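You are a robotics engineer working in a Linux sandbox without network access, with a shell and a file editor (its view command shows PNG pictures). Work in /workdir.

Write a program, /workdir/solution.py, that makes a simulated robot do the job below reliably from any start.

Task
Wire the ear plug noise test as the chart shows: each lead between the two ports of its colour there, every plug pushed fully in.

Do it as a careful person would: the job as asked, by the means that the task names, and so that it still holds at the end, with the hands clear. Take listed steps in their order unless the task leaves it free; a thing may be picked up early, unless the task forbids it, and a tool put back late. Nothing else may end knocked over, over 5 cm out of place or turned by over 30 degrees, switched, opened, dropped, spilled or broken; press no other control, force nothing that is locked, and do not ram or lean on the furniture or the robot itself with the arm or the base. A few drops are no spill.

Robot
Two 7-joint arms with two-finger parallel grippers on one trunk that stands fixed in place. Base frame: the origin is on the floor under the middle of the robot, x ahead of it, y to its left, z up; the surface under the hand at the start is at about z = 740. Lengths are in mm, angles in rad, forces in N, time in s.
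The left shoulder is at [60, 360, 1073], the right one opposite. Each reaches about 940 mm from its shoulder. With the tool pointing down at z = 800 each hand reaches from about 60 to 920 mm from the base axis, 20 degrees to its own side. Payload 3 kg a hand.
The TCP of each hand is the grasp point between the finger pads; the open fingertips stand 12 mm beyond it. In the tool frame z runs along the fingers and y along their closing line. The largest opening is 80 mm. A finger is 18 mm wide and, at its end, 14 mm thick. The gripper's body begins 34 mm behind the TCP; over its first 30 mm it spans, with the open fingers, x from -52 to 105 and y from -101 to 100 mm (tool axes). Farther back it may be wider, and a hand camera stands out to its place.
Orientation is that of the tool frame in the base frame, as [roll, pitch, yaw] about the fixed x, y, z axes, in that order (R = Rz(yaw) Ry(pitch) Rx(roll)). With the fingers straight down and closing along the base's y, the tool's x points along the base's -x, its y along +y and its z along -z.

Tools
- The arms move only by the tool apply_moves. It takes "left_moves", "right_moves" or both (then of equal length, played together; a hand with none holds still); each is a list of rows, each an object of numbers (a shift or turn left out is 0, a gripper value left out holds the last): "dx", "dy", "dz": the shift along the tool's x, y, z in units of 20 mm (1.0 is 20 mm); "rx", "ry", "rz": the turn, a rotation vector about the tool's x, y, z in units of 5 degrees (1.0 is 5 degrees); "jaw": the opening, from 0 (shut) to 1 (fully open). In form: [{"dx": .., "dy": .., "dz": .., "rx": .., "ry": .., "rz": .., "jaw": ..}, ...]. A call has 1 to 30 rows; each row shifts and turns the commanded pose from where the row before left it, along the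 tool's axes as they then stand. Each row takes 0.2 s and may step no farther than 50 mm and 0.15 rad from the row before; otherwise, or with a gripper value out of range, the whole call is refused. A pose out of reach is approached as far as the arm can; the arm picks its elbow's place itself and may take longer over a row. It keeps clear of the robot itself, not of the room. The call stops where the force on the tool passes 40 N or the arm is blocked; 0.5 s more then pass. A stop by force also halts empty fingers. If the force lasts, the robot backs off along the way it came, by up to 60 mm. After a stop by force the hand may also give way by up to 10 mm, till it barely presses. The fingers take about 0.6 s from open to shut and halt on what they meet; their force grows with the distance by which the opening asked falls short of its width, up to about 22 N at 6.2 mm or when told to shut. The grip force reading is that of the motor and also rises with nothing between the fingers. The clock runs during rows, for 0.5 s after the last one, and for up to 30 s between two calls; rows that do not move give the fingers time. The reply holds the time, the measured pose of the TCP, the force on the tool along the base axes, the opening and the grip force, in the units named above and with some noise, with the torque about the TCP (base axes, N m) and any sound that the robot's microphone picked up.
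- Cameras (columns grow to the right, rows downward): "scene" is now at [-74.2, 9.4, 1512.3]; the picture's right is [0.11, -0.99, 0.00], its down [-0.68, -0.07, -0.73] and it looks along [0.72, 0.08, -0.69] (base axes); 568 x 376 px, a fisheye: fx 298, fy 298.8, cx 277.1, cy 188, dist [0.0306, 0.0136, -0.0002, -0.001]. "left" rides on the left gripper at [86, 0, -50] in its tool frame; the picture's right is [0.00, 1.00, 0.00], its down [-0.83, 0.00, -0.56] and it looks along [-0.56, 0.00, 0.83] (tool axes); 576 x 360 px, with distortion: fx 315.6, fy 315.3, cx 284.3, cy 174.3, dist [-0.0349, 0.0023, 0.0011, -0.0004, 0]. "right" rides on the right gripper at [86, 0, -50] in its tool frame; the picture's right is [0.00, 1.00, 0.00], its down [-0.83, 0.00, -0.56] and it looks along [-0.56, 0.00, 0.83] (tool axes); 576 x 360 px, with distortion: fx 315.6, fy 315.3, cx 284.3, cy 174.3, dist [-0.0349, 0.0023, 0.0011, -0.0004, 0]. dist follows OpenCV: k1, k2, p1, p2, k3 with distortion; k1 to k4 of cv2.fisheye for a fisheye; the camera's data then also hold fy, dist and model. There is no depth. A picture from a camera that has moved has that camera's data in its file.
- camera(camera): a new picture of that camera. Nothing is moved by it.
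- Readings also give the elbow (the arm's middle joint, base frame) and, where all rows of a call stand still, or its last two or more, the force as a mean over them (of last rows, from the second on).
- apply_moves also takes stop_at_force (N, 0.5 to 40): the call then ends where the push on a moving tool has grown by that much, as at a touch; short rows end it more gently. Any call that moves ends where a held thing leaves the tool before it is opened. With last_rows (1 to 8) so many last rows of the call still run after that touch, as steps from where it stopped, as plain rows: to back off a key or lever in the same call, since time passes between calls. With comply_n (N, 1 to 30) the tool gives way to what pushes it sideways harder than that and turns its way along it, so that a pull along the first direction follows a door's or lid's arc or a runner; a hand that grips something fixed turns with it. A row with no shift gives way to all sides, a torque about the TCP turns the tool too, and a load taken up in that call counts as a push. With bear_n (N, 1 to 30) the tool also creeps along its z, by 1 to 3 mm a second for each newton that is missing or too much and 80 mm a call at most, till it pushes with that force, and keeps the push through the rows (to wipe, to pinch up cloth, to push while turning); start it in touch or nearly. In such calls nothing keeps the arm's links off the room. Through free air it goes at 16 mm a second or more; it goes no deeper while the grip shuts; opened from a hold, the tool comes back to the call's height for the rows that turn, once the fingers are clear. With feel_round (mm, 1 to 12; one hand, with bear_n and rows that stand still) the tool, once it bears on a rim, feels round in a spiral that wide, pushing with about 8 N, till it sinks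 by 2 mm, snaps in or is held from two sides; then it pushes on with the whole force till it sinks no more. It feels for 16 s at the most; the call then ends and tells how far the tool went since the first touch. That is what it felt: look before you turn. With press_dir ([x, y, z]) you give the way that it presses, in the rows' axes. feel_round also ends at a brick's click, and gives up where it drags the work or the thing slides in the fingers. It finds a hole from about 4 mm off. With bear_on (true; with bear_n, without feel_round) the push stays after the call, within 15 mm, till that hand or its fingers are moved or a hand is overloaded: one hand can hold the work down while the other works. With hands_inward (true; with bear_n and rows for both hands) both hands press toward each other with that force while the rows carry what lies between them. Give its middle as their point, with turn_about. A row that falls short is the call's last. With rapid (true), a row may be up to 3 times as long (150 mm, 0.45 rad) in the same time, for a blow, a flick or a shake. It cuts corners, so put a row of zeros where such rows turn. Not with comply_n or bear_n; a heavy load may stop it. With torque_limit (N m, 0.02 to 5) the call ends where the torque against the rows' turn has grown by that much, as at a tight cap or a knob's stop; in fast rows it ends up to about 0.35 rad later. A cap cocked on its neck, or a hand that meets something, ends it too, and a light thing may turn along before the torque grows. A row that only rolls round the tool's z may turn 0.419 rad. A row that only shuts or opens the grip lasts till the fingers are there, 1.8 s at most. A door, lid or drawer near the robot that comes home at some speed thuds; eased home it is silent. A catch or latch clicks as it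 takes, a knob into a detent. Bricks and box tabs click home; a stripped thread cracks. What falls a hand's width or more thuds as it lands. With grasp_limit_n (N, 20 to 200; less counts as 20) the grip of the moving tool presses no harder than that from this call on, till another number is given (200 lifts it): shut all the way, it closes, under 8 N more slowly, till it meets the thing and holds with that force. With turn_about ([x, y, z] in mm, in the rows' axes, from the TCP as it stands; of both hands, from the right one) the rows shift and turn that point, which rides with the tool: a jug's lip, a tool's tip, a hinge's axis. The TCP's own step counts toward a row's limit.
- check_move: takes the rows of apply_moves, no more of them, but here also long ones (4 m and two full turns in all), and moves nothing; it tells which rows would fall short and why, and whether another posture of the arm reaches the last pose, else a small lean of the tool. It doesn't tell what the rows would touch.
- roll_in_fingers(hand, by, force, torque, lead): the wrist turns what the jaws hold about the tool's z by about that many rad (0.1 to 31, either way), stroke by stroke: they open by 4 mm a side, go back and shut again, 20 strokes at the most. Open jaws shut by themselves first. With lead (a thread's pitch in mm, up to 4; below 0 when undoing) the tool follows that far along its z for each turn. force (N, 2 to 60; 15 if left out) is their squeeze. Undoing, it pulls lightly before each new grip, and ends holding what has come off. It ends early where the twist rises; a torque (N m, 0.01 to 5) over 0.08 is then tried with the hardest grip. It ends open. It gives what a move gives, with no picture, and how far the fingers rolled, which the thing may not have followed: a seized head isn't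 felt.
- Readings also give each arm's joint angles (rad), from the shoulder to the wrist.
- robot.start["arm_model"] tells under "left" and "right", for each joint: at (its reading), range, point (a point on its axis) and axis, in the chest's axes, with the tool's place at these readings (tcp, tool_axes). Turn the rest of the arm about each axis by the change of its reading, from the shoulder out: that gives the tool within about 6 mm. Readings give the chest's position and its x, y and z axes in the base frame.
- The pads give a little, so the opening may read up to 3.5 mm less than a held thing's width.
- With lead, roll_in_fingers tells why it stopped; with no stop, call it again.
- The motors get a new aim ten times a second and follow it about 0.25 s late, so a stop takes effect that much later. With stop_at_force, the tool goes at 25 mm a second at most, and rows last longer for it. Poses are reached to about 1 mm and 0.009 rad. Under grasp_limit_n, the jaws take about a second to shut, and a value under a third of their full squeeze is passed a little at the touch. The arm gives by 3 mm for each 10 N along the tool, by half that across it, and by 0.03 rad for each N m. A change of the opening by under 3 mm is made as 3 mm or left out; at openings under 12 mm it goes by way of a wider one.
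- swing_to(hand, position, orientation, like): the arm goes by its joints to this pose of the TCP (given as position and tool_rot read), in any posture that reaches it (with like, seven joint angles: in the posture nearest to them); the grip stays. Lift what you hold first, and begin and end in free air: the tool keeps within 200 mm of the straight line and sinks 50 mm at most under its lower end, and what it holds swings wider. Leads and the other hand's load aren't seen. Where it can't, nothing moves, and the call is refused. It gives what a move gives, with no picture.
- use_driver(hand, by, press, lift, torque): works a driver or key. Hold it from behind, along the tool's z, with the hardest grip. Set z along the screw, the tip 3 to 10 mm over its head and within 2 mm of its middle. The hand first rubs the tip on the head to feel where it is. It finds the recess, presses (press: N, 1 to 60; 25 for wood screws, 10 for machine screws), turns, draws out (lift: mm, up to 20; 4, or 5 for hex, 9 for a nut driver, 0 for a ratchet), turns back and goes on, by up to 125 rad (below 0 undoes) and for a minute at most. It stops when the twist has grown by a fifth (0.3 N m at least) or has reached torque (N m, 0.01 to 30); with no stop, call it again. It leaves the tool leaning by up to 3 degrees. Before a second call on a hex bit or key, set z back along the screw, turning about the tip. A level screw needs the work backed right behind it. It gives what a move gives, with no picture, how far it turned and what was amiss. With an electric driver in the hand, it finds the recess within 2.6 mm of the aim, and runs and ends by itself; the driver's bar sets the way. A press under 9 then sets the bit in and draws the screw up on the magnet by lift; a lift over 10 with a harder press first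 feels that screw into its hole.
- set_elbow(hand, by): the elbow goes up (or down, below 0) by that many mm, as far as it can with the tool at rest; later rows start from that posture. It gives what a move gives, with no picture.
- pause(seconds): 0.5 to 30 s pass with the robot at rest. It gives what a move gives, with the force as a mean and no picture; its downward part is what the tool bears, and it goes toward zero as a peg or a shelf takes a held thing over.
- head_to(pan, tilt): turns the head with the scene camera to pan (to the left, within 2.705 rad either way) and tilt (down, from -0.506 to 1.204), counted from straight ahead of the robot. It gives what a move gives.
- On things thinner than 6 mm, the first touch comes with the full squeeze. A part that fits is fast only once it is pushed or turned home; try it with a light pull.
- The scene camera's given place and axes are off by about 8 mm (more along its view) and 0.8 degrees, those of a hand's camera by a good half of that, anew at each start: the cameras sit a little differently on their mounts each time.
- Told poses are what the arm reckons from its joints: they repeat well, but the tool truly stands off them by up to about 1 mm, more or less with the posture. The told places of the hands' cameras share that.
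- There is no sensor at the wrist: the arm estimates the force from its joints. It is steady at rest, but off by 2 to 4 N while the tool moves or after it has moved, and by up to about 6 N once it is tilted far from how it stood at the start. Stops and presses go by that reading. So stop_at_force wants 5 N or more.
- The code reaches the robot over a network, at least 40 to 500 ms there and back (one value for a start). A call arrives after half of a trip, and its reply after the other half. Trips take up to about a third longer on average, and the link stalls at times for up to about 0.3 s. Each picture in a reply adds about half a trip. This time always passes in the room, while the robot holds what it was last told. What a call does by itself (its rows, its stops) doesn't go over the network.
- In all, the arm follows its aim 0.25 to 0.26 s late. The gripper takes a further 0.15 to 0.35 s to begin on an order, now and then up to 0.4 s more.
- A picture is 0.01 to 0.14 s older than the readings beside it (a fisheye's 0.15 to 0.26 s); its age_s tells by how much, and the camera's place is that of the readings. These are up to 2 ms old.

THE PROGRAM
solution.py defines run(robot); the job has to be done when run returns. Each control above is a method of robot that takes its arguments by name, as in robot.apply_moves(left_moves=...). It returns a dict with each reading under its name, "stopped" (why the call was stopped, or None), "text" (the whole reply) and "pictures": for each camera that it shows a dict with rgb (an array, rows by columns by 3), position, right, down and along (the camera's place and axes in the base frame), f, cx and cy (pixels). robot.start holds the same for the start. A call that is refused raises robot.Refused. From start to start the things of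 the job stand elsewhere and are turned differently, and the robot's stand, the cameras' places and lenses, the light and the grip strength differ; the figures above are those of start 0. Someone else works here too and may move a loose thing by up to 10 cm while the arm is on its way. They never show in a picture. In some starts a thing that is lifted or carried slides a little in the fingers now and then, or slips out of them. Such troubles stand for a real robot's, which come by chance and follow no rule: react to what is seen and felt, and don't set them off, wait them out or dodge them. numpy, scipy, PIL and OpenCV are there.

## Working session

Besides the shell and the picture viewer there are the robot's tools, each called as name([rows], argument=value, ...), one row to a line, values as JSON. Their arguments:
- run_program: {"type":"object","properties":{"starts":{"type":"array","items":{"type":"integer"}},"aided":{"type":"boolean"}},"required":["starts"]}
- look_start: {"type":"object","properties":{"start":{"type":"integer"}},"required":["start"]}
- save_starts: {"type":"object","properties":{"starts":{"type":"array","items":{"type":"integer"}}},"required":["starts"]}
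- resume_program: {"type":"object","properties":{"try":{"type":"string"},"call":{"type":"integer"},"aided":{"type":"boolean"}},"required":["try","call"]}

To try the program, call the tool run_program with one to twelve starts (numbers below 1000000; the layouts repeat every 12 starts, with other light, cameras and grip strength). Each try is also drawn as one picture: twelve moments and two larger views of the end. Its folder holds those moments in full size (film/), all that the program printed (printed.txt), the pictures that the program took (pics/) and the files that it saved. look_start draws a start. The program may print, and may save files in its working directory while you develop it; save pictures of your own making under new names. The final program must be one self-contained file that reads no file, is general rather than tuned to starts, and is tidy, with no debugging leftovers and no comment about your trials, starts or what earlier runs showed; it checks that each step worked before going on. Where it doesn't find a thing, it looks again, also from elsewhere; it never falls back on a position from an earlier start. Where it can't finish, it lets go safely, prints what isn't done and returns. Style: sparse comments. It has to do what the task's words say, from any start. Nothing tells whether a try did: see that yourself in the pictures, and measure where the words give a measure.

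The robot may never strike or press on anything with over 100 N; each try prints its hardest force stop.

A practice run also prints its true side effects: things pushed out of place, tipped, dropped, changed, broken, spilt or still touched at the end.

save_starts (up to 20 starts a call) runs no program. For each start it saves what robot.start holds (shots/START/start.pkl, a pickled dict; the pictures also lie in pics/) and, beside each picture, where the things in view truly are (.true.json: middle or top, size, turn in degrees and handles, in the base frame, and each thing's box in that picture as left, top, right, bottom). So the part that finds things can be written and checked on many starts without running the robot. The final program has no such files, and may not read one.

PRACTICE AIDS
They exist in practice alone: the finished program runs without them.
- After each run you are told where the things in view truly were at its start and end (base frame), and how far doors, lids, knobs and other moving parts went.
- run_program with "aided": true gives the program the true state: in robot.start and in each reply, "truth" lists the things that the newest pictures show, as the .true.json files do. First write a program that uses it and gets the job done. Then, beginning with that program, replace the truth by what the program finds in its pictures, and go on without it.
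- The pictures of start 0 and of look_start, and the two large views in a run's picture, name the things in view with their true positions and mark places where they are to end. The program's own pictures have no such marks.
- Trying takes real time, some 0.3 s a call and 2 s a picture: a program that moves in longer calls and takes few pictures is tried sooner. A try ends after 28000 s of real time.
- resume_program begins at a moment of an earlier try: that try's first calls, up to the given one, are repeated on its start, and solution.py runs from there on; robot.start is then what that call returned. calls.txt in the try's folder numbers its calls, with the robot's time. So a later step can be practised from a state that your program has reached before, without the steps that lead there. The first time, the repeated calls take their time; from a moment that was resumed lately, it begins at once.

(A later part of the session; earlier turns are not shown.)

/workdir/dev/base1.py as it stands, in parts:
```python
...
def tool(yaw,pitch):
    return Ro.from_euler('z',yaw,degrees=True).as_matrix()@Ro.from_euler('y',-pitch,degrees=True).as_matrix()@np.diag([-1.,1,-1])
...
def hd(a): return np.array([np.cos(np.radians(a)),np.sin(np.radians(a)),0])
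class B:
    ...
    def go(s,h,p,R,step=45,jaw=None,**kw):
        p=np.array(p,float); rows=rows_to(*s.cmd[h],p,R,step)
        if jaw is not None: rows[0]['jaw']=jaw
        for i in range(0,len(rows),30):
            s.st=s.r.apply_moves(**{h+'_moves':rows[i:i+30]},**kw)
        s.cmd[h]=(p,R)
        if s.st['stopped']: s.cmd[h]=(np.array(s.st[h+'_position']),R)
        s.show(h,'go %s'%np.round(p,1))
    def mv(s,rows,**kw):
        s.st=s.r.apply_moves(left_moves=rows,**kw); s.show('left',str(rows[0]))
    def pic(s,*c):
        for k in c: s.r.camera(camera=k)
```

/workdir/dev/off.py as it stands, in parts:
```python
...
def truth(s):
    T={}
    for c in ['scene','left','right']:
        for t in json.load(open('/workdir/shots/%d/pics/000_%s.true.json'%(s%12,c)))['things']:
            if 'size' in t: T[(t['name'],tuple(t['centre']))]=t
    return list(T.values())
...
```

```bash
cd /workdir; cat dev/off.py dev/t1.py dev/base1.py dev/kin.py dev/mont.py; cat solution.py
```

```text
import sys,glob,json,re,importlib.util,pickle
import numpy as np, cv2
np.set_printoptions(precision=2,suppress=True,linewidth=200)
src=''.join(open(f).read() for f in sorted(glob.glob('/workdir/src/*.py')))
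open('/tmp/all.py','w').write(src)
exec(compile(src,'/tmp/all.py','exec'))
def load(path,mount):
    path=path.replace('.png','')
    d=json.load(open(path+'.json')); d['rgb']=cv2.imread(path+'.png')[...,::-1].copy()
    return View(d,mount)
def save(f,im): cv2.imwrite(f,np.ascontiguousarray(np.clip(im,0,255).astype(np.uint8)[...,::-1]) if im.ndim==3 else im)
def truth(s):
    T={}
    for c in ['scene','left','right']:
        for t in json.load(open('/workdir/shots/%d/pics/000_%s.true.json'%(s%12,c)))['things']:
            if 'size' in t: T[(t['name'],tuple(t['centre']))]=t
    return list(T.values())
def tile(ims,cols):
    h=max(i.shape[0] for i in ims); w=max(i.shape[1] for i in ims)
    ims=[np.pad(i,((0,h-i.shape[0]),(0,w-i.shape[1]),(0,0))) for i in ims]
    while len(ims)%cols: ims.append(np.zeros_like(ims[0]))
    return np.vstack([np.hstack(ims[i:i+cols]) for i in range(0,len(ims),cols)])
exec(open('/workdir/dev/off.py').read())
import time
for s in range(12):
    fs=sorted(glob.glob('runs/008_start%d/pics/*_left.png'%s))[1:]
    m=np.array([t for t in truth(s) if t['name']=='level meter'][0]['centre']); mount=np.zeros(6)
    t0=time.time()
    print('start',s)
    for k in [0,1,2,4,6,9]:
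        v=load(fs[k],mount)
        F=find_rings(v,m+heading(45)*80+heading(135)*50,-45,400,90,TABLE+SOCKET_HEIGHT)
        o=[]
        for px,l,sc in F:
            p=v.on_plane(px,UP*780.5,UP)[0]-m; o.append((p@heading(45),p@heading(135),sc,l))
        print('  ',k,' '.join('(%d,%d %.2f %.2f)'%x for x in sorted(o)))
    print(time.time()-t0)
import numpy as np, pickle
from scipy.spatial.transform import Rotation as Ro

def rot(st,h): return Ro.from_euler('xyz',st[h+'_tool_rot']).as_matrix()
def rows_to(p0,R0,p1,R1,step=45,ang=0.14):
    rv=Ro.from_matrix(R0.T@R1).as_rotvec()
    n=int(max(1,np.ceil(np.linalg.norm(p1-p0)/step),np.ceil(np.linalg.norm(rv)/ang)))
    rows=[];R=R0
    for i in range(n):
        d=R.T@((p1-p0)/n)/20; r=np.degrees(rv/n)/5
        rows.append(dict(dx=d[0],dy=d[1],dz=d[2],rx=r[0],ry=r[1],rz=r[2]))
        R=R@Ro.from_rotvec(rv/n).as_matrix()
    return [{k:float(v) for k,v in r.items()} for r in rows]
def tool(yaw,pitch):
    return Ro.from_euler('z',yaw,degrees=True).as_matrix()@Ro.from_euler('y',-pitch,degrees=True).as_matrix()@np.diag([-1.,1,-1])
u=np.array([1,1,0])/2**.5; n=np.array([-1,1,0])/2**.5; up=np.array([0,0,1.])
def hd(a): return np.array([np.cos(np.radians(a)),np.sin(np.radians(a)),0])
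class B:
    def __init__(s,robot):
        s.r=robot; s.st=robot.start; s.cmd={h:(np.array(s.st[h+'_position']),rot(s.st,h)) for h in('left','right')}
    def show(s,h,tag=''):
        st=s.st
        print(tag,h,st['clock'],st[h+'_position'],st[h+'_tool_rot'],'F',st[h+'_contact_force'],'op',st[h+'_opening'],st[h+'_grip_force'],st['stopped'],{k:st[k] for k in st if not k.startswith(('left_','right_','left joints','right joints')) and k not in('clock','text','pictures','stopped','truth','chest position','chest axes','head pan, tilt')})
    def go(s,h,p,R,step=45,jaw=None,**kw):
        p=np.array(p,float); rows=rows_to(*s.cmd[h],p,R,step)
        if jaw is not None: rows[0]['jaw']=jaw
        for i in range(0,len(rows),30):
            s.st=s.r.apply_moves(**{h+'_moves':rows[i:i+30]},**kw)
        s.cmd[h]=(p,R)
        if s.st['stopped']: s.cmd[h]=(np.array(s.st[h+'_position']),R)
        s.show(h,'go %s'%np.round(p,1))
    def mv(s,rows,**kw):
        s.st=s.r.apply_moves(left_moves=rows,**kw); s.show('left',str(rows[0]))
    def pic(s,*c):
        for k in c: s.r.camera(camera=k)
import numpy as np, pickle
from scipy.spatial.transform import Rotation as Ro
def skew(a): return np.array([[0,-a[2],a[1]],[a[2],0,-a[0]],[-a[1],a[0],0.]])
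class Arm:
    def __init__(s,st,h):
        m=st['arm_model'][h]
        C=np.array(st['chest axes'],float).T; c=np.array(st['chest position'],float)
        s.at=np.array(m['at']); s.rng=np.array(m['range'])
        s.pt=np.array(m['point'])@C.T+c; ax=np.array(m['axis'])@C.T; s.ax=ax/np.linalg.norm(ax,axis=1)[:,None]
        s.tcp=C@np.array(m['tcp'])+c; s.R=Ro.from_matrix(C@np.array(m['tool_axes']).T).as_matrix()
        s.K=[skew(a) for a in s.ax]; s.K2=[k@k for k in s.K]
    def fk(s,q):
        R=np.eye(3); t=np.zeros(3); P=np.empty((7,3)); A=np.empty((7,3))
        for i in range(7):
            P[i]=R@s.pt[i]+t; A[i]=R@s.ax[i]
            d=q[i]-s.at[i]; R=R@(np.eye(3)+np.sin(d)*s.K[i]+(1-np.cos(d))*s.K2[i]); t=P[i]-R@s.pt[i]
        return R@s.tcp+t,R@s.R,P,A
    def ik(s,p,R,q,it=60,margin=0.03):
        q=np.array(q,float); lo,hi=s.rng[:,0]+margin,s.rng[:,1]-margin
        for _ in range(it):
            pp,RR,P,A=s.fk(q)
            e=np.r_[(p-pp)/300,Ro.from_matrix(R@RR.T).as_rotvec()]
            if np.abs(e).max()<1e-3: return q
            J=np.vstack([np.cross(A,pp-P).T/300,A.T])
            free=np.ones(7)
            for _ in range(3):
                Jf=J*free; dq=Jf.T@np.linalg.solve(Jf@Jf.T+1e-3*np.eye(6),e)
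                bad=((q<=lo)&(dq<0))|((q>=hi)&(dq>0))
                if not bad.any(): break
                free[bad]=0
            q=np.clip(q+dq*min(1,0.4/np.abs(dq).max()),lo,hi)
        return None
def toolB(head,th):
    a=np.radians(head); t=np.radians(th); h=np.array([np.cos(a),np.sin(a),0]); up=np.array([0,0,1.])
    x=np.cos(t)*h+np.sin(t)*up; z=np.sin(t)*h-np.cos(t)*up
    return np.column_stack([x,np.cross(z,x),z])
import sys, cv2, numpy as np
def mont(files, out, cols=3, scale=1.0, gain=1.0):
    ims=[]
    for f in files:
        im=cv2.imread(f)
        if gain!=1: im=np.clip(255*(im/255.)**(1/gain),0,255).astype(np.uint8)
        im=cv2.resize(im,(int(576*scale),int(376*scale)),interpolation=cv2.INTER_CUBIC) if scale!=1 or im.shape[:2]!=(376,576) else im
        cv2.putText(im,'/'.join(f.split('/')[-3:]).replace('pics/','').replace('.png',''),(4,14),0,0.45,(0,255,255),1)
        ims.append(im)
    while len(ims)%cols: ims.append(np.zeros_like(ims[0]))
    cv2.imwrite(out,np.vstack([np.hstack(ims[i:i+cols]) for i in range(0,len(ims),cols)]))
if __name__=='__main__':
    mont(sys.argv[5:],sys.argv[1],int(sys.argv[2]),float(sys.argv[3]),float(sys.argv[4]))
import numpy as np, pickle
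from scipy.spatial.transform import Rotation as Ro

def rot(st,h): return Ro.from_euler('xyz',st[h+'_tool_rot']).as_matrix()
def rows_to(p0,R0,p1,R1,step=45,ang=0.14):
    rv=Ro.from_matrix(R0.T@R1).as_rotvec()
    n=int(max(1,np.ceil(np.linalg.norm(p1-p0)/step),np.ceil(np.linalg.norm(rv)/ang)))
    rows=[];R=R0
    for i in range(n):
        d=R.T@((p1-p0)/n)/20; r=np.degrees(rv/n)/5
        rows.append(dict(dx=d[0],dy=d[1],dz=d[2],rx=r[0],ry=r[1],rz=r[2]))
        R=R@Ro.from_rotvec(rv/n).as_matrix()
    return [{k:float(v) for k,v in r.items()} for r in rows]
def tool(yaw,pitch):
    return Ro.from_euler('z',yaw,degrees=True).as_matrix()@Ro.from_euler('y',-pitch,degrees=True).as_matrix()@np.diag([-1.,1,-1])
u=np.array([1,1,0])/2**.5; n=np.array([-1,1,0])/2**.5; up=np.array([0,0,1.])
def hd(a): return np.array([np.cos(np.radians(a)),np.sin(np.radians(a)),0])
class B:
    def __init__(s,robot):
        s.r=robot; s.st=robot.start; s.cmd={h:(np.array(s.st[h+'_position']),rot(s.st,h)) for h in('left','right')}
    def show(s,h,tag=''):
        st=s.st
        print(tag,h,st['clock'],st[h+'_position'],st[h+'_tool_rot'],'F',st[h+'_contact_force'],'op',st[h+'_opening'],st[h+'_grip_force'],st['stopped'],{k:st[k] for k in st if not k.startswith(('left_','right_','left joints','right joints')) and k not in('clock','text','pictures','stopped','truth','chest position','chest axes','head pan, tilt')})
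    def go(s,h,p,R,step=45,jaw=None,**kw):
        p=np.array(p,float); rows=rows_to(*s.cmd[h],p,R,step)
        if jaw is not None: rows[0]['jaw']=jaw
        for i in range(0,len(rows),30):
            s.st=s.r.apply_moves(**{h+'_moves':rows[i:i+30]},**kw)
        s.cmd[h]=(p,R)
        if s.st['stopped']: s.cmd[h]=(np.array(s.st[h+'_position']),R)
        s.show(h,'go %s'%np.round(p,1))
    def mv(s,rows,**kw):
        s.st=s.r.apply_moves(left_moves=rows,**kw); s.show('left',str(rows[0]))
    def pic(s,*c):
        for k in c: s.r.camera(camera=k)
def run(robot):
    b=B(robot); TH=31
    b.go('right',[330,-200,830],tool(42,40))
    def port(c,yaw,a,d): return np.array([c[0],c[1],781.])+hd(yaw+180)*a+hd(yaw-90)*d, yaw+90
    def pick(c,a,back):
        g=np.array([c[0],c[1],755.5])-back*hd(a)
        b.go('left',g+60*up-20*hd(a),tool(a,TH),jaw=0.35)
        b.go('left',g,tool(a,TH),step=10,stop_at_force=8)
        b.mv([dict(jaw=0.)])
        b.go('left',g+60*up,tool(a,TH))
    def insert(P,reach,pin,dz,offs):
        p,a=P; t=p+dz*up-hd(a)*reach
        b.go('left',t-60*hd(a)+30*up,tool(a,TH)); b.pic('left','right')
        for oy,oz in offs:
            o=hd(a+90)*oy+oz*up
            b.go('left',t-5*hd(a)+o,tool(a,TH))
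            b.go('left',t+7*hd(a)+o,tool(a,TH),step=1,stop_at_force=6)
            d=(np.array(b.st['left_position'])-t)@hd(a); print('   OFFSET',oy,oz,'depth',round(d,1),'true off',np.round([(np.array(b.st['left_position'])-t)@hd(a+90),b.st['left_position'][2]-t[2]],1))
            if d>4: break
        b.pic('right')
        for d in np.arange(8,pin+14,3):
            b.go('left',t+o+d*hd(a),tool(a,TH),step=1,stop_at_force=15)
            print('   depth',round((np.array(b.st['left_position'])-t)@hd(a),1),round(np.array(b.st['left_contact_force'])@hd(a),1))
            if 'heard' in b.st: break
        b.pic('right')
        b.mv([dict(jaw=0.35)])
        b.go('left',t-20*hd(a)+60*up,tool(a,TH)); b.pic('left','right')
    pick((467,12),-130,21)
    insert(port((664,-25),-141,-26,51.8),56,30,8,[(5,0),(4,0),(3,0),(2,0),(1,0),(0,0)])
    b.go('left',[600,200,900],tool(-45,TH))
    pick((795,363),45,21)
    insert(port((810,110),-139,-30,50),56,30,8,[(0,5),(0,4),(0,3),(0,2),(0,1),(0,0)])
```

```bash
cd /workdir; cat dev/top12.py; cat dev/ba0.py; ls runs/008_start0/pics; cat shots/0/pics/000_scene.true.json | head -c 3500
```

```text
import sys,glob,json; sys.path.insert(0,'dev')
from camlib import *
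u=np.array([1,1,0])/2**.5; n=np.array([-1,1,0])/2**.5
tops=[];charts=[]
for s in range(12):
    fs=sorted(glob.glob('runs/008_start%d/pics/*_left.png'%s))[1:]
    m=[t for t in json.load(open('shots/%d/pics/000_scene.true.json'%s))['things'] if t['name']=='level meter'][0]['centre']
    o=np.array([m[0],m[1],744.])
    xs=np.arange(520,-340,-1.); ys=np.arange(0,380,1.)
    acc=0;w=0
    for f,a in zip(fs[:3],[-130,80,290]):
        c=load(f); im=rectify(c,o,u,n,xs,ys).astype(float)
        ww=((im.sum(2)>0)*np.exp(-((xs-a)/60)**2))[...,None]+1e-30
        acc=acc+im*ww; w=w+ww
    im=np.clip(255*(acc/w/255)**.8,0,255).astype(np.uint8)
    cv2.putText(im,str(s),(5,30),0,1,(255,0,0),2); tops.append(im)
    charts.append(cv2.resize(load(fs[3])['rgb'][::-1,::-1],None,fx=.8,fy=.8))
save('dev/m1.png',np.vstack([np.hstack(tops[i:i+2]) for i in range(0,12,2)]))
save('dev/m2.png',np.vstack([np.hstack(charts[i:i+4]) for i in range(0,12,4)]))
import sys; sys.path.insert(0,'dev')
from camlib import *
from scipy.optimize import least_squares
np.set_printoptions(precision=2,suppress=True,linewidth=150)
ks=[18,21,23,26,28,30,33,35,38,40,43]
C={k:load('runs/006_start0/pics/%03d_left'%k) for k in ks}
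def px(x,y): return np.array([(x%633+.5)/1.099-.5,(y%413+.5)/1.1472-.5])
O={'bat':{26:(93,613),28:(962,669),30:(1594,612),43:(808,1413)},
'mp':{18:(31,257),21:(707,208),23:(1286,271),26:(321,622),28:(1223,671),30:(1813,620),43:(943,1487)},
'mr':{18:(170,257),21:(827,208),23:(1375,267),26:(443,622),43:(995,1512)},
'ml':{18:(315,257),21:(950,209),23:(1482,263),26:(563,623),43:(1036,1531)},
'mt':{18:(461,257),21:(1075,209),23:(1615,256),33:(36,1083),35:(669,1035)},
'er':{33:(303,1090),35:(895,1048)},'el':{33:(459,1091),35:(1030,1048),38:(1302,1090),40:(73,1460)},'sp':{38:(1586,1090),40:(319,1458)}}
names=list(O)
X0=np.array([triang([(C[k],px(*v)) for k,v in O[n].items()])[0] for n in names])
def res(x):
    CC={k:fixcam(C[k],x[:6]) for k in ks}
    r=[project(CC[k],x[6+3*i:9+3*i])-px(*v) for i,n in enumerate(names) for k,v in O[n].items()]
    return np.r_[np.concatenate(r),x[:3]/5,x[3:6]/0.01]
s=least_squares(res,np.r_[np.zeros(6),X0.ravel()])
print(s.x[:3],np.degrees(s.x[3:6]),np.std(s.fun)); X=s.x[6:].reshape(-1,3)
u=np.array([1,1,0])/2**.5; n=np.array([-1,1,0])/2**.5
for nm,p in zip(names,X): print(nm,p,(p-[638,6,0])@u,(p-[638,6,0])@n)
np.save('dev/cal0.npy',s.x[:6])
000_left.json
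000_left.png
000_right.json
000_right.png
000_scene.json
000_scene.png
005_scene.json
005_scene.png
007_left.json
007_left.png
010_left.json
010_left.png
012_left.json
012_left.png
015_left.json
015_left.png
017_left.json
017_left.png
019_left.json
019_left.png
022_left.json
022_left.png
024_left.json
024_left.png
027_left.json
027_left.png
029_left.json
029_left.png
{"time_s": 0.0, "things": [{"name": "yellow lead", "centre": [608.0, 286.0, 743.0], "corners": [[766.0, 420.0, 746.0], [450.0, 152.0, 746.0], [450.0, 152.0, 746.0], [766.0, 420.0, 746.0]], "top_z": 746.0, "box": [200, 177, 251, 246]}, {"name": "yellow plug", "centre": [785.0, 436.0, 746.0], "size": [12.0, 12.0, 54.0], "yaw": -47.0, "tilt": 90, "foot_top_z": [740.0, 752.0]}, {"name": "yellow plug", "centre": [431.0, 136.0, 746.0], "size": [12.0, 12.0, 54.0], "yaw": 126.0, "tilt": 90, "foot_top_z": [740.0, 752.0]}, {"name": "blue lead", "centre": [584.0, 114.0, 743.0], "corners": [[742.0, 247.0, 747.0], [429.0, -24.0, 747.0], [429.0, -24.0, 747.0], [742.0, 247.0, 747.0]], "top_z": 747.0, "box": [240, 183, 306, 256]}, {"name": "blue plug", "centre": [767.0, 268.0, 747.0], "size": [15.0, 15.0, 70.0], "yaw": 130.0, "tilt": 90, "foot_top_z": [739.0, 756.0]}, {"name": "blue plug", "centre": [404.0, -45.0, 747.0], "size": [15.0, 15.0, 70.0], "yaw": -49.0, "tilt": 90, "foot_top_z": [739.0, 756.0], "box": [306, 256, 321, 272]}, {"name": "red lead", "centre": [714.0, 208.0, 743.0], "corners": [[862.0, 353.0, 747.0], [566.0, 63.0, 747.0], [566.0, 63.0, 747.0], [862.0, 353.0, 747.0]], "top_z": 747.0, "box": [222, 163, 282, 221]}, {"name": "red plug", "centre": [885.0, 376.0, 747.0], "size": [15.0, 15.0, 70.0], "yaw": 134.0, "tilt": 90, "foot_top_z": [739.0, 756.0]}, {"name": "red plug", "centre": [542.0, 40.0, 747.0], "size":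 [15.0, 15.0, 70.0], "yaw": -45.0, "tilt": 90, "foot_top_z": [739.0, 756.0], "box": [282, 220, 297, 234]}, {"name": "green lead", "centre": [569.0, 220.0, 743.0], "corners": [[721.0, 361.0, 746.0], [417.0, 80.0, 746.0], [417.0, 80.0, 746.0], [721.0, 361.0, 746.0]], "top_z": 746.0, "box": [210, 185, 273, 258]}, {"name": "green plug", "centre": [738.0, 377.0, 746.0], "size": [12.0, 12.0, 50.0], "yaw": -47.0, "tilt": 90, "foot_top_z": [739.0, 753.0]}, {"name": "green plug", "centre": [400.0, 65.0, 746.0], "size": [12.0, 12.0, 50.0], "yaw": 132.0, "tilt": 90, "foot_top_z": [739.0, 753.0]}, {"name": "battery pack", "centre": [511.0, -115.0, 784.0], "size": [90.0, 110.0, 88.0], "yaw": -138.0, "tilt": 0, "foot_top_z": [740.0, 828.0], "box": [315, 206, 361, 256]}, {"name": "level meter", "centre": [638.0, 6.0, 799.0], "size": [220.0, 113.0, 118.0], "yaw": -135.0, "tilt": 0, "foot_top_z": [740.0, 858.0], "box": [270, 163, 337, 233]}, {"name": "wiring chart", "centre": [771.0, -34.0, 934.0], "size": [420.0, 70.0, 389.0], "yaw": -136.0, "tilt": 0, "foot_top_z": [740.0, 1129.0], "box": [276, 71, 361, 207]}]}
```

View /workdir/start0/pics/000_scene.png

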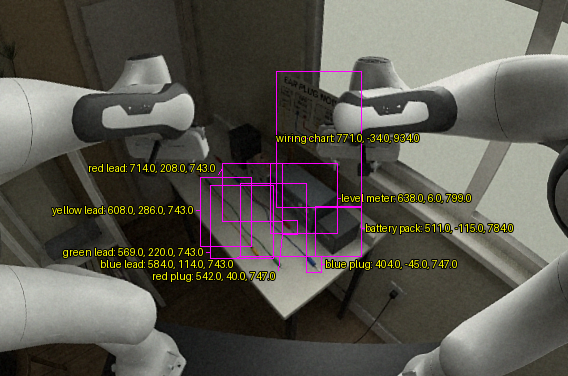

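```bash
cd /workdir; python3 dev/top12.py; python3 -c "
import cv2
im=cv2.imread('dev/m1.png'); print(im.shape)
cv2.imwrite('dev/m1a.png',im[:im.shape[0]//2]); cv2.imwrite('dev/m1b.png',im[im.shape[0]//2:])"
```

```text
(2280, 1720, 3)
```

View /workdir/dev/m1a.png

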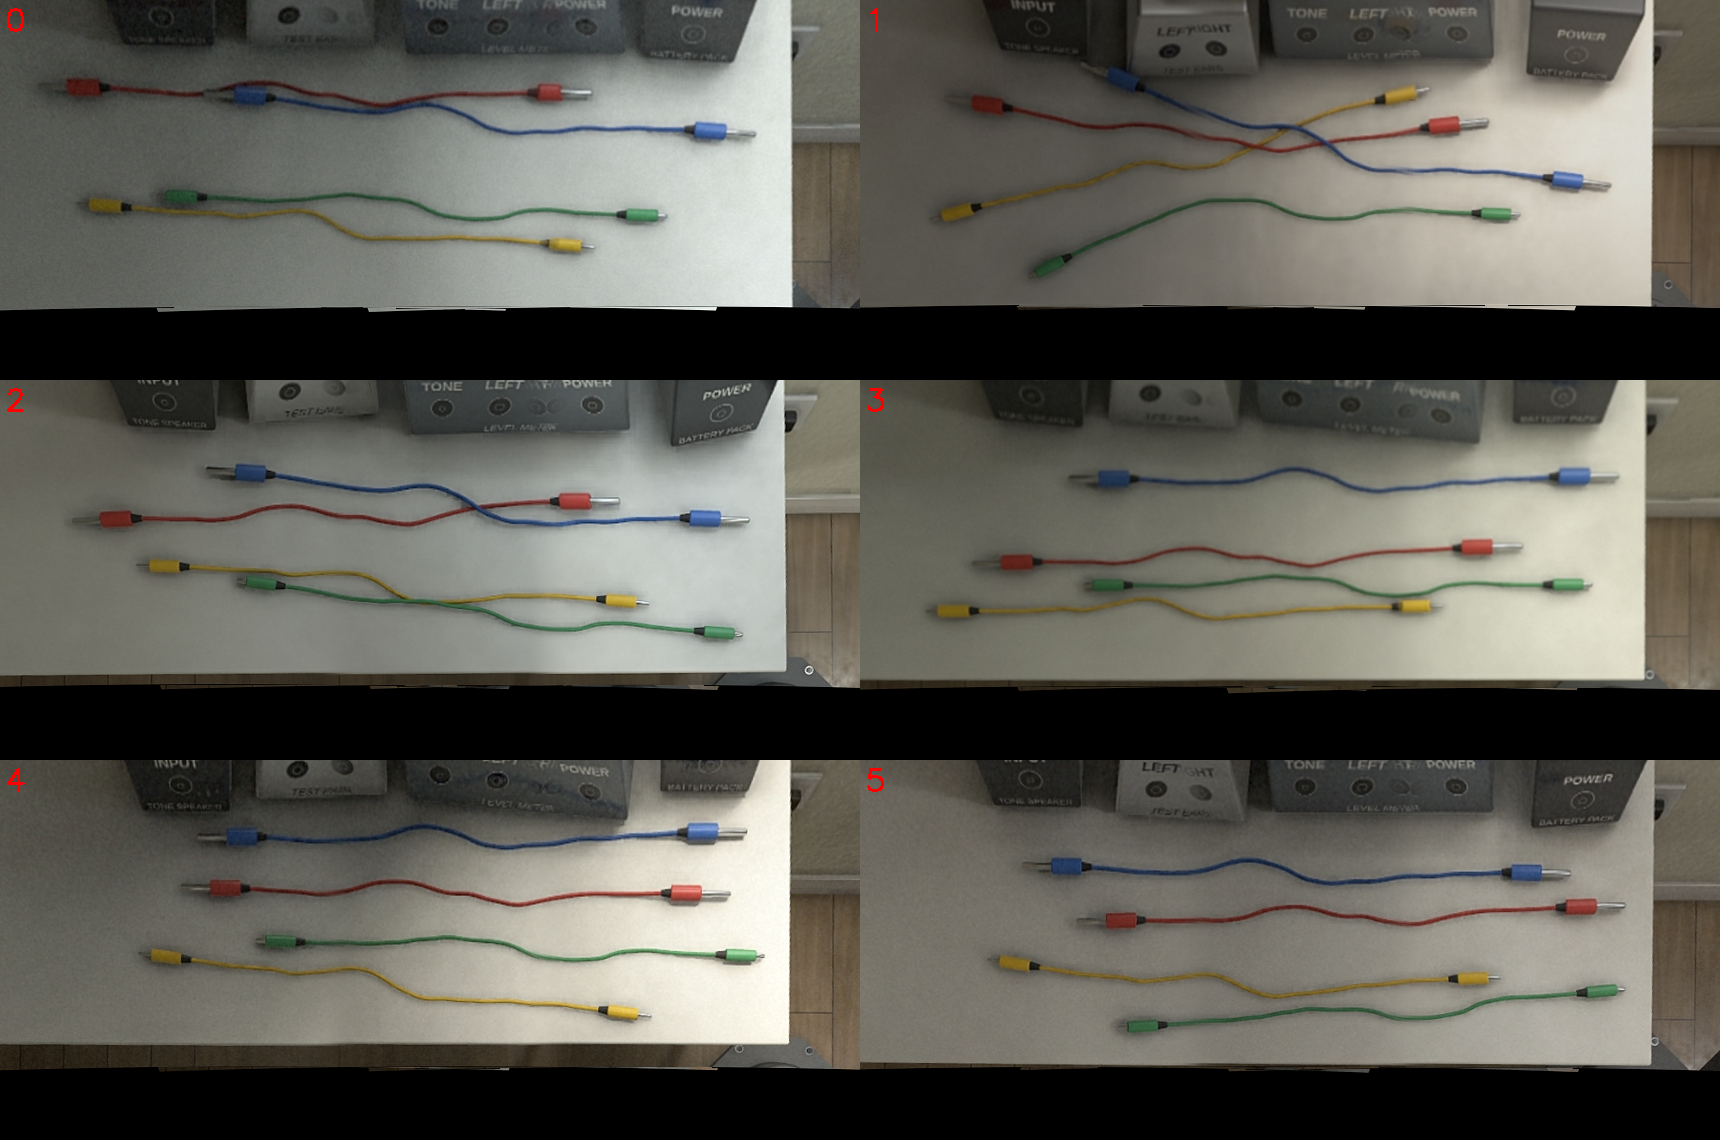

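View /workdir/dev/m1b.png

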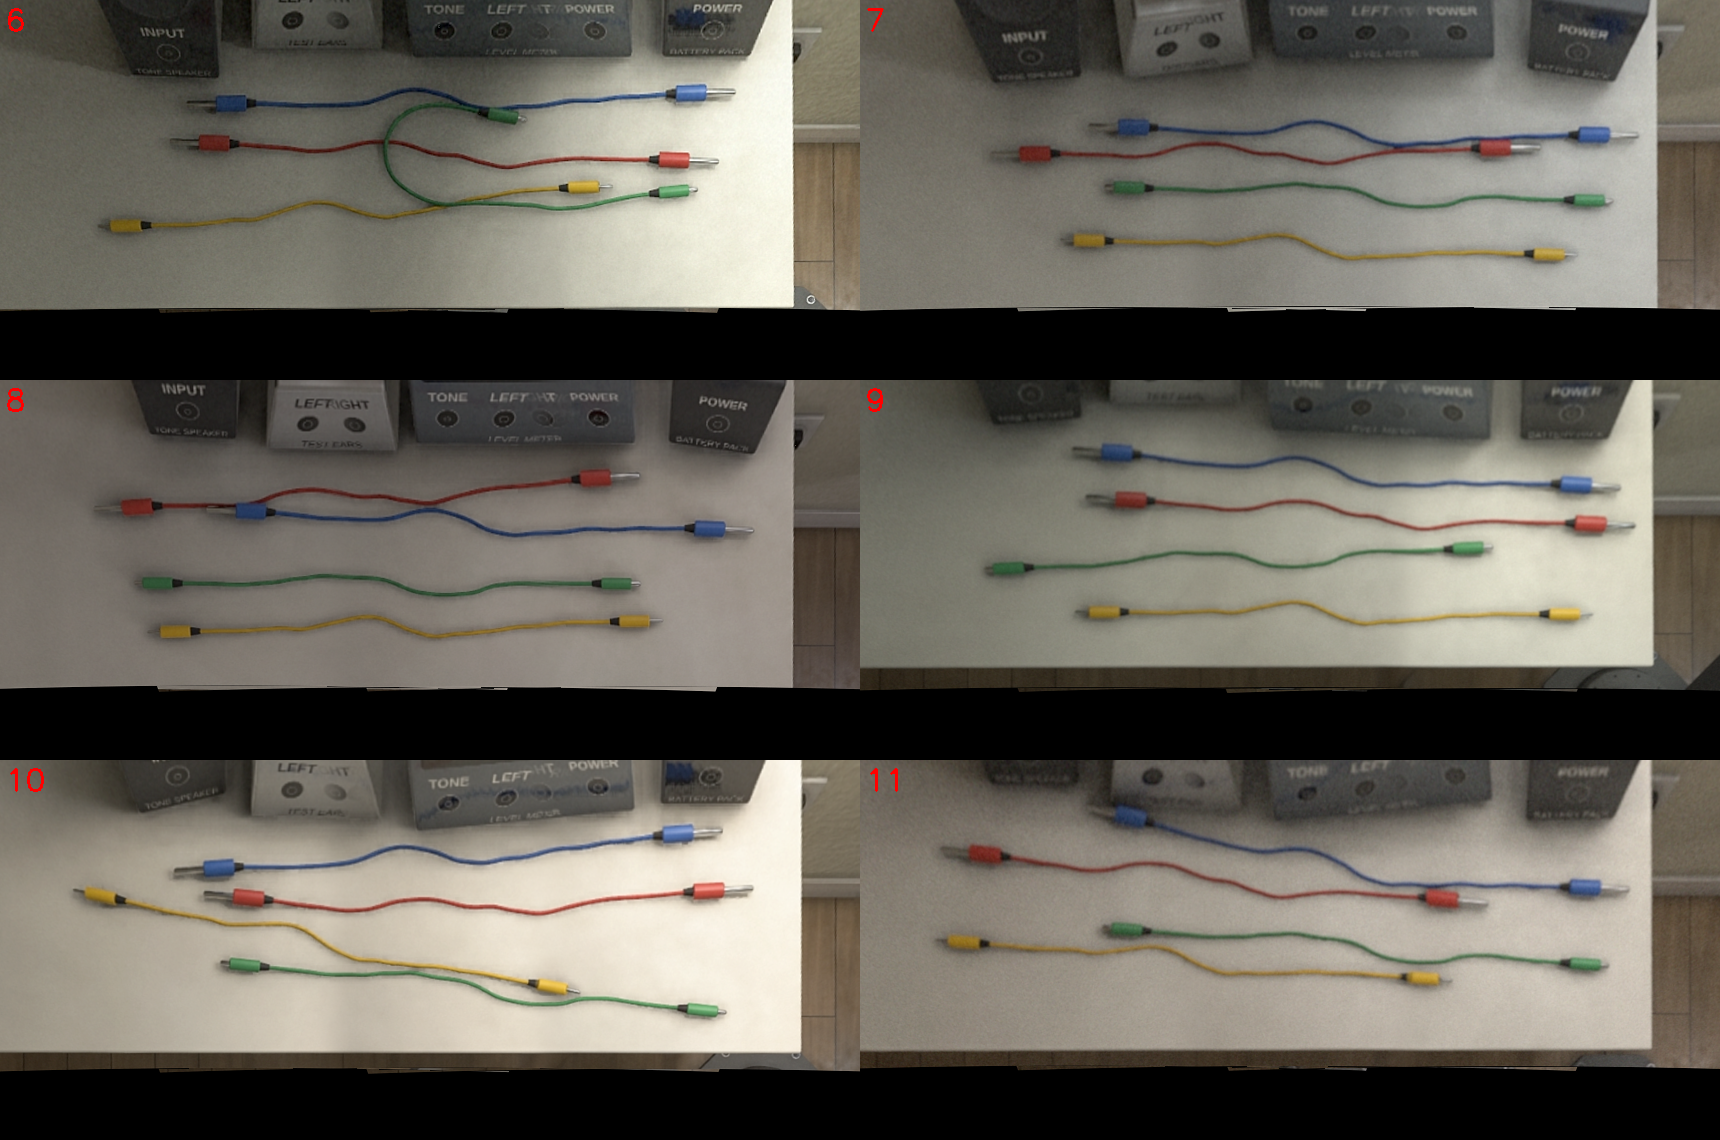

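```bash
cd /workdir; ls runs/009_start3 runs/009_start3/film runs/009_start3/pics; cat runs/009_start3/calls.txt | head -70; ls runs/*.png 2>/dev/null
```

```text
runs/009_start3:
calls.txt
film
film.png
pics
printed.txt
solution.py

runs/009_start3/film:
00_0s.png
01_14s.png
02_25s.png
03_30s.png
04_44s.png
05_56s.png
06_69s.png
07_82s.png
08_96s.png
09_102s.png
10_115s.png
11_126s.png

runs/009_start3/pics:
000_left.json
000_left.png
000_right.json
000_right.png
000_scene.json
000_scene.png
010_left.json
010_left.png
011_right.json
011_right.png
027_right.json
027_right.png
040_right.json
040_right.png
043_left.json
043_left.png
044_right.json
044_right.png
054_left.json
054_left.png
055_right.json
055_right.png
067_right.json
067_right.png
084_right.json
084_right.png
087_left.json
087_left.png
088_right.json
088_right.png
1 5.8 s apply_moves
2 10.2 s apply_moves
3 13.7 s apply_moves
4 15.2 s apply_moves
5 16.4 s apply_moves
6 19.3 s apply_moves
7 19.7 s camera
8 20.3 s camera
9 21.7 s apply_moves
10 24.0 s apply_moves
11 25.1 s apply_moves
12 27.1 s apply_moves
13 28.2 s apply_moves
14 30.5 s apply_moves
15 31.5 s apply_moves
16 33.7 s apply_moves
17 34.8 s apply_moves
18 37.1 s apply_moves
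19 38.1 s apply_moves
20 40.7 s apply_moves
21 41.0 s camera
22 43.7 s apply_moves
23 45.4 s apply_moves
24 46.9 s apply_moves
25 48.3 s apply_moves
26 49.8 s apply_moves
27 51.3 s apply_moves
28 52.8 s apply_moves
29 54.3 s apply_moves
30 55.7 s apply_moves
31 56.2 s camera
32 58.2 s apply_moves
33 59.5 s apply_moves
34 60.0 s camera
35 60.5 s camera
36 62.4 s apply_moves
37 65.9 s apply_moves
38 69.2 s apply_moves
39 70.7 s apply_moves
40 72.0 s apply_moves
41 75.2 s apply_moves
42 75.6 s camera
43 76.1 s camera
44 78.3 s apply_moves
45 81.9 s apply_moves
46 83.0 s apply_moves
47 86.1 s apply_moves
48 88.0 s apply_moves
49 91.4 s apply_moves
50 92.5 s apply_moves
51 96.2 s apply_moves
52 96.6 s camera
53 98.5 s apply_moves
54 100.0 s apply_moves
55 101.5 s apply_moves
56 103.1 s apply_moves
57 104.9 s apply_moves
58 107.7 s apply_moves
59 110.0 s apply_moves
60 112.3 s apply_moves
61 114.7 s apply_moves
62 117.0 s apply_moves
63 119.2 s apply_moves
64 121.5 s apply_moves
65 121.9 s camera
66 123.6 s apply_moves
67 125.1 s apply_moves
68 125.5 s camera
69 126.0 s camera
```

View /workdir/runs/009_start3/film.png

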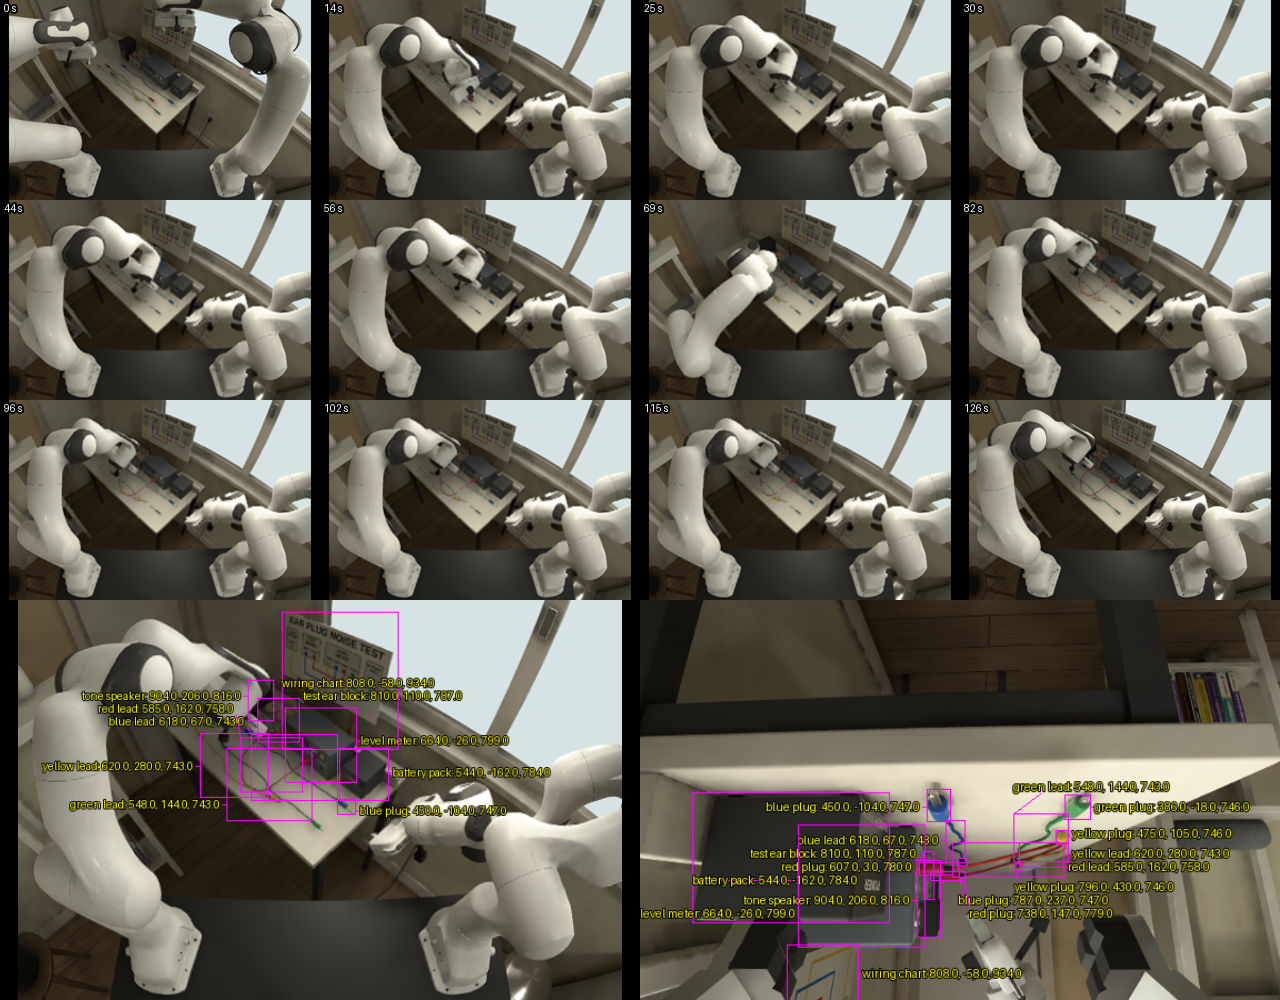

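```bash
cd /workdir; python3 dev/mont.py dev/m1.png 3 1.0 1.2 runs/009_start3/pics/{010_left,011_right,043_left,044_right,087_left,088_right}.png; python3 -c "
exec(open('dev/off.py').read())
for s in [4,0,1]:
  print(s)
  for t in truth(s): print('  ',t['name'],t['centre'],t['yaw'])
"
```

```text
4
   yellow plug [804.0, 410.0, 746.0] -49.0
   yellow plug [438.0, 125.0, 746.0] 123.0
   blue plug [842.0, 278.0, 747.0] 135.0
   blue plug [506.0, -64.0, 747.0] -44.0
   red plug [817.0, 326.0, 747.0] 132.0
   red plug [473.0, -9.0, 747.0] -42.0
   green plug [733.0, 317.0, 746.0] -46.0
   green plug [398.0, 2.0, 746.0] 133.0
   battery pack [579.0, -126.0, 784.0] -135.0
   level meter [693.0, 16.0, 799.0] -141.0
0
   yellow plug [785.0, 436.0, 746.0] -47.0
   yellow plug [431.0, 136.0, 746.0] 126.0
   blue plug [767.0, 268.0, 747.0] 130.0
   blue plug [404.0, -45.0, 747.0] -49.0
   red plug [885.0, 376.0, 747.0] 134.0
   red plug [542.0, 40.0, 747.0] -45.0
   green plug [738.0, 377.0, 746.0] -47.0
   green plug [400.0, 65.0, 746.0] 132.0
   battery pack [511.0, -115.0, 784.0] -138.0
   level meter [638.0, 6.0, 799.0] -135.0
   wiring chart [771.0, -34.0, 934.0] -136.0
1
   yellow plug [827.0, 492.0, 746.0] -24.0
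   yellow plug [597.0, 91.0, 746.0] -31.0
   blue plug [814.0, 282.0, 747.0] -67.0
   blue plug [410.0, 28.0, 747.0] 128.0
   red plug [890.0, 398.0, 747.0] 126.0
   red plug [537.0, 76.0, 747.0] -38.0
   green plug [721.0, 462.0, 746.0] 159.0
   green plug [444.0, 109.0, 746.0] 125.0
   battery pack [527.0, -82.0, 784.0] -139.0
   level meter [674.0, 41.0, 799.0] -135.0
   wiring chart [752.0, -48.0, 934.0] -134.0
```

View /workdir/dev/m1.png

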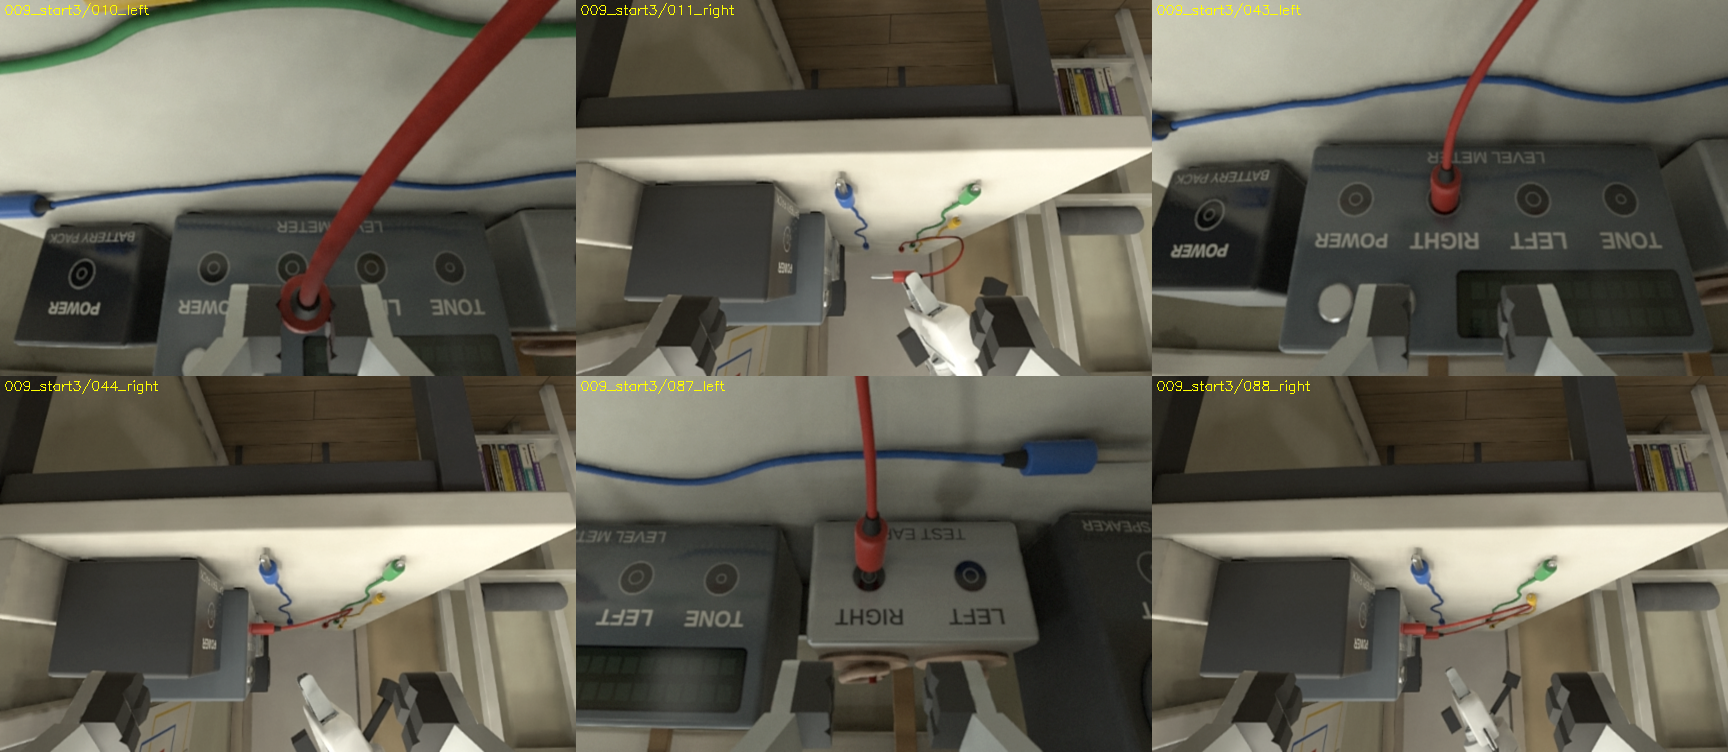

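```bash
cd /workdir; cat dev/base1.py > solution.py; cat >> solution.py <<'EOF'
def run(robot):
    b=B(robot)
    b.go('right',[200,-330,1200],tool(0,0))
    m=np.array([693,16,0.])
    def P(a,c,z): return m+a*u+c*n+z*up
    def top(a):
        b.go('left',P(a,210,1020),tool(-45,-8)); b.pic('left')
    def pinch(g,head,tilt,jaw):
        z=740+1+12*np.cos(np.radians(tilt))+9*np.sin(np.radians(tilt))
        R=tool(head,tilt)
        b.go('left',g+(z+130)*up-20*hd(head),R,jaw=jaw)
        b.go('left',g+(z+20)*up,R,step=20); b.pic('left')
        b.go('left',g+z*up,R,step=10,stop_at_force=8); b.pic('left')
        b.mv([dict(jaw=0.3)]); b.pic('left')
        b.mv([dict(jaw=0.)]); b.pic('left')
        return g+z*up,R
    top(200)
    g,R=pinch(P(205,80,0),-25,15,1.0)
    b.go('left',g+30*up+40*n,R,step=15); b.pic('left')
    b.go('left',g+90*up+70*n,R,step=15); b.pic('left','scene')
    b.go('left',P(215,200,800),tool(-45,15),step=15); b.pic('left')
    b.go('left',P(215,230,760),tool(-45,15),step=15); b.pic('left')
    b.mv([dict(jaw=0.25)])
    b.go('left',P(215,230,860),tool(-45,15)); b.pic('left')
    top(200); top(-50)
EOF
```

```text
(no output)
```

run_program(starts=[4])

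```text
start 4: the program ran to its end; ended at 25 s after 28 calls; force stops 0; side effects: none; picture: runs/010_start4/film.png
truly, at the start (base frame, mm): yellow lead middle [621.0, 268.0, 743.0]; yellow plug middle [804.0, 410.0, 746.0], turned -49.0 degrees; yellow plug middle [438.0, 125.0, 746.0], turned 123.0 degrees; blue lead middle [673.0, 108.0, 743.0]; blue plug middle [842.0, 278.0, 747.0], turned 135.0 degrees; blue plug middle [506.0, -64.0, 747.0], turned -44.0 degrees; red lead middle [645.0, 159.0, 743.0]; red plug middle [817.0, 326.0, 747.0], turned 132.0 degrees; red plug middle [473.0, -9.0, 747.0], turned -42.0 degrees; green lead middle [566.0, 159.0, 743.0]; green plug middle [733.0, 317.0, 746.0], turned -46.0 degrees; green plug middle [398.0, 2.0, 746.0], turned 133.0 degrees; battery pack middle [579.0, -126.0, 784.0], turned -135.0 degrees; level meter middle [693.0, 16.0, 799.0], turned -141.0 degrees
truly, at the end (base frame, mm): yellow lead middle [621.0, 268.0, 743.0]; yellow plug middle [804.0, 410.0, 746.0], turned -49.0 degrees; yellow plug middle [438.0, 125.0, 746.0], turned 123.0 degrees; blue lead middle [673.0, 108.0, 743.0]; blue plug middle [842.0, 278.0, 747.0], turned 135.0 degrees; blue plug middle [506.0, -64.0, 747.0], turned -44.0 degrees; red lead middle [645.0, 159.0, 743.0]; red plug middle [817.0, 326.0, 747.0], turned 132.0 degrees; red plug middle [473.0, -9.0, 747.0], turned -42.0 degrees; green lead middle [566.0, 159.0, 743.0]; green plug middle [733.0, 317.0, 746.0], turned -46.0 degrees; green plug middle [398.0, 2.0, 746.0], turned 133.0 degrees; level meter middle [693.0, 16.0, 799.0], turned -141.0 degrees; battery pack middle [579.0, -126.0, 784.0], turned -135.0 degrees; test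 ear block middle [844.0, 151.0, 787.0], turned -134.0 degrees; wiring chart middle [883.0, 10.0, 934.0], turned -134.0 degrees
go [ 200. -330. 1200.] right 2.4 [200.2, -329.7, 1199.9] [3.138, 0.002, -3.14] F [0.3, 2.4, -2.0] op 80.0 0.1 None {}
go [ 685.9  305.9 1020. ] left 4.2 [686.3, 305.5, 1020.9] [-3.14, -0.14, 2.356] F [-1.0, -0.6, 1.7] op 80.0 0.1 None {}
go [763.3 226.  884.9] left 5.8 [764.0, 225.7, 884.8] [3.14, 0.257, 2.705] F [-0.6, 0.9, 1.3] op 80.0 0.1 None {}
go [781.4 217.5 774.9] left 7.5 [781.8, 216.9, 775.7] [3.139, 0.26, 2.703] F [0.3, 1.0, 1.7] op 80.0 0.0 None {}
go [781.4 217.5 754.9] left 9.1 [781.8, 217.2, 762.1] [3.141, 0.262, 2.703] F [0.5, 1.3, 1.7] op 80.0 0.0 stopped in row 2 (left hand): the force on the tool changed by as much as was asked; the commanded pose now lies on the row's line, as far along as the tool got {'stopped in row 2 (left hand)': "the force on the tool changed by as much as was asked; the commanded pose now lies on the row's line, as far along as the tool got"}
{'jaw': 0.3} left 10.6 [781.8, 217.1, 762.1] [3.141, 0.262, 2.703] F [0.5, 1.2, 1.8] op 23.6 0.1 None {}
{'jaw': 0.0} left 11.7 [781.8, 217.1, 762.1] [3.141, 0.262, 2.703] F [0.5, 1.3, 1.6] op 0.0 23.7 None {}
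go [753.1 245.8 784.9] left 13.2 [753.7, 245.6, 785.3] [3.141, 0.262, 2.703] F [0.8, 1.5, 0.4] op 0.0 23.5 None {}
go [731.9 267.  844.9] left 14.9 [732.1, 267.5, 845.2] [-3.141, 0.262, 2.705] F [0.1, 1.1, -0.4] op 0.0 23.7 None {}
go [703.6 309.4 800. ] left 16.7 [703.7, 308.7, 800.1] [3.14, 0.269, 2.356] F [0.4, 0.7, 0.6] op 0.0 23.4 None {}
go [682.4 330.7 760. ] left 18.2 [683.0, 330.6, 761.2] [3.142, 0.269, 2.358] F [0.9, 0.8, 0.1] op 0.0 23.4 None {}
{'jaw': 0.25} left 19.4 [682.8, 330.8, 760.9] [3.142, 0.269, 2.358] F [0.8, 0.6, 0.4] op 20.0 0.0 None {}
go [682.4 330.7 860. ] left 20.8 [682.6, 330.7, 861.1] [3.14, 0.269, 2.36] F [0.2, 1.0, 0.3] op 20.0 0.1 None {}
go [ 685.9  305.9 1020. ] left 22.4 [686.6, 306.5, 1020.8] [3.142, -0.14, 2.354] F [-0.1, 1.1, 1.1] op 20.0 0.0 None {}
go [ 509.2  129.1 1020. ] left 24.3 [509.8, 130.1, 1020.1] [3.14, -0.14, 2.356] F [-0.3, 1.8, -0.8] op 20.0 0.0 None {}
```

```bash
cd /workdir; python3 dev/mont.py dev/m1.png 3 1.0 1.2 $(ls runs/010_start4/pics/*_left.png | sed -n 2,7p)
```

```text
(no output)
```

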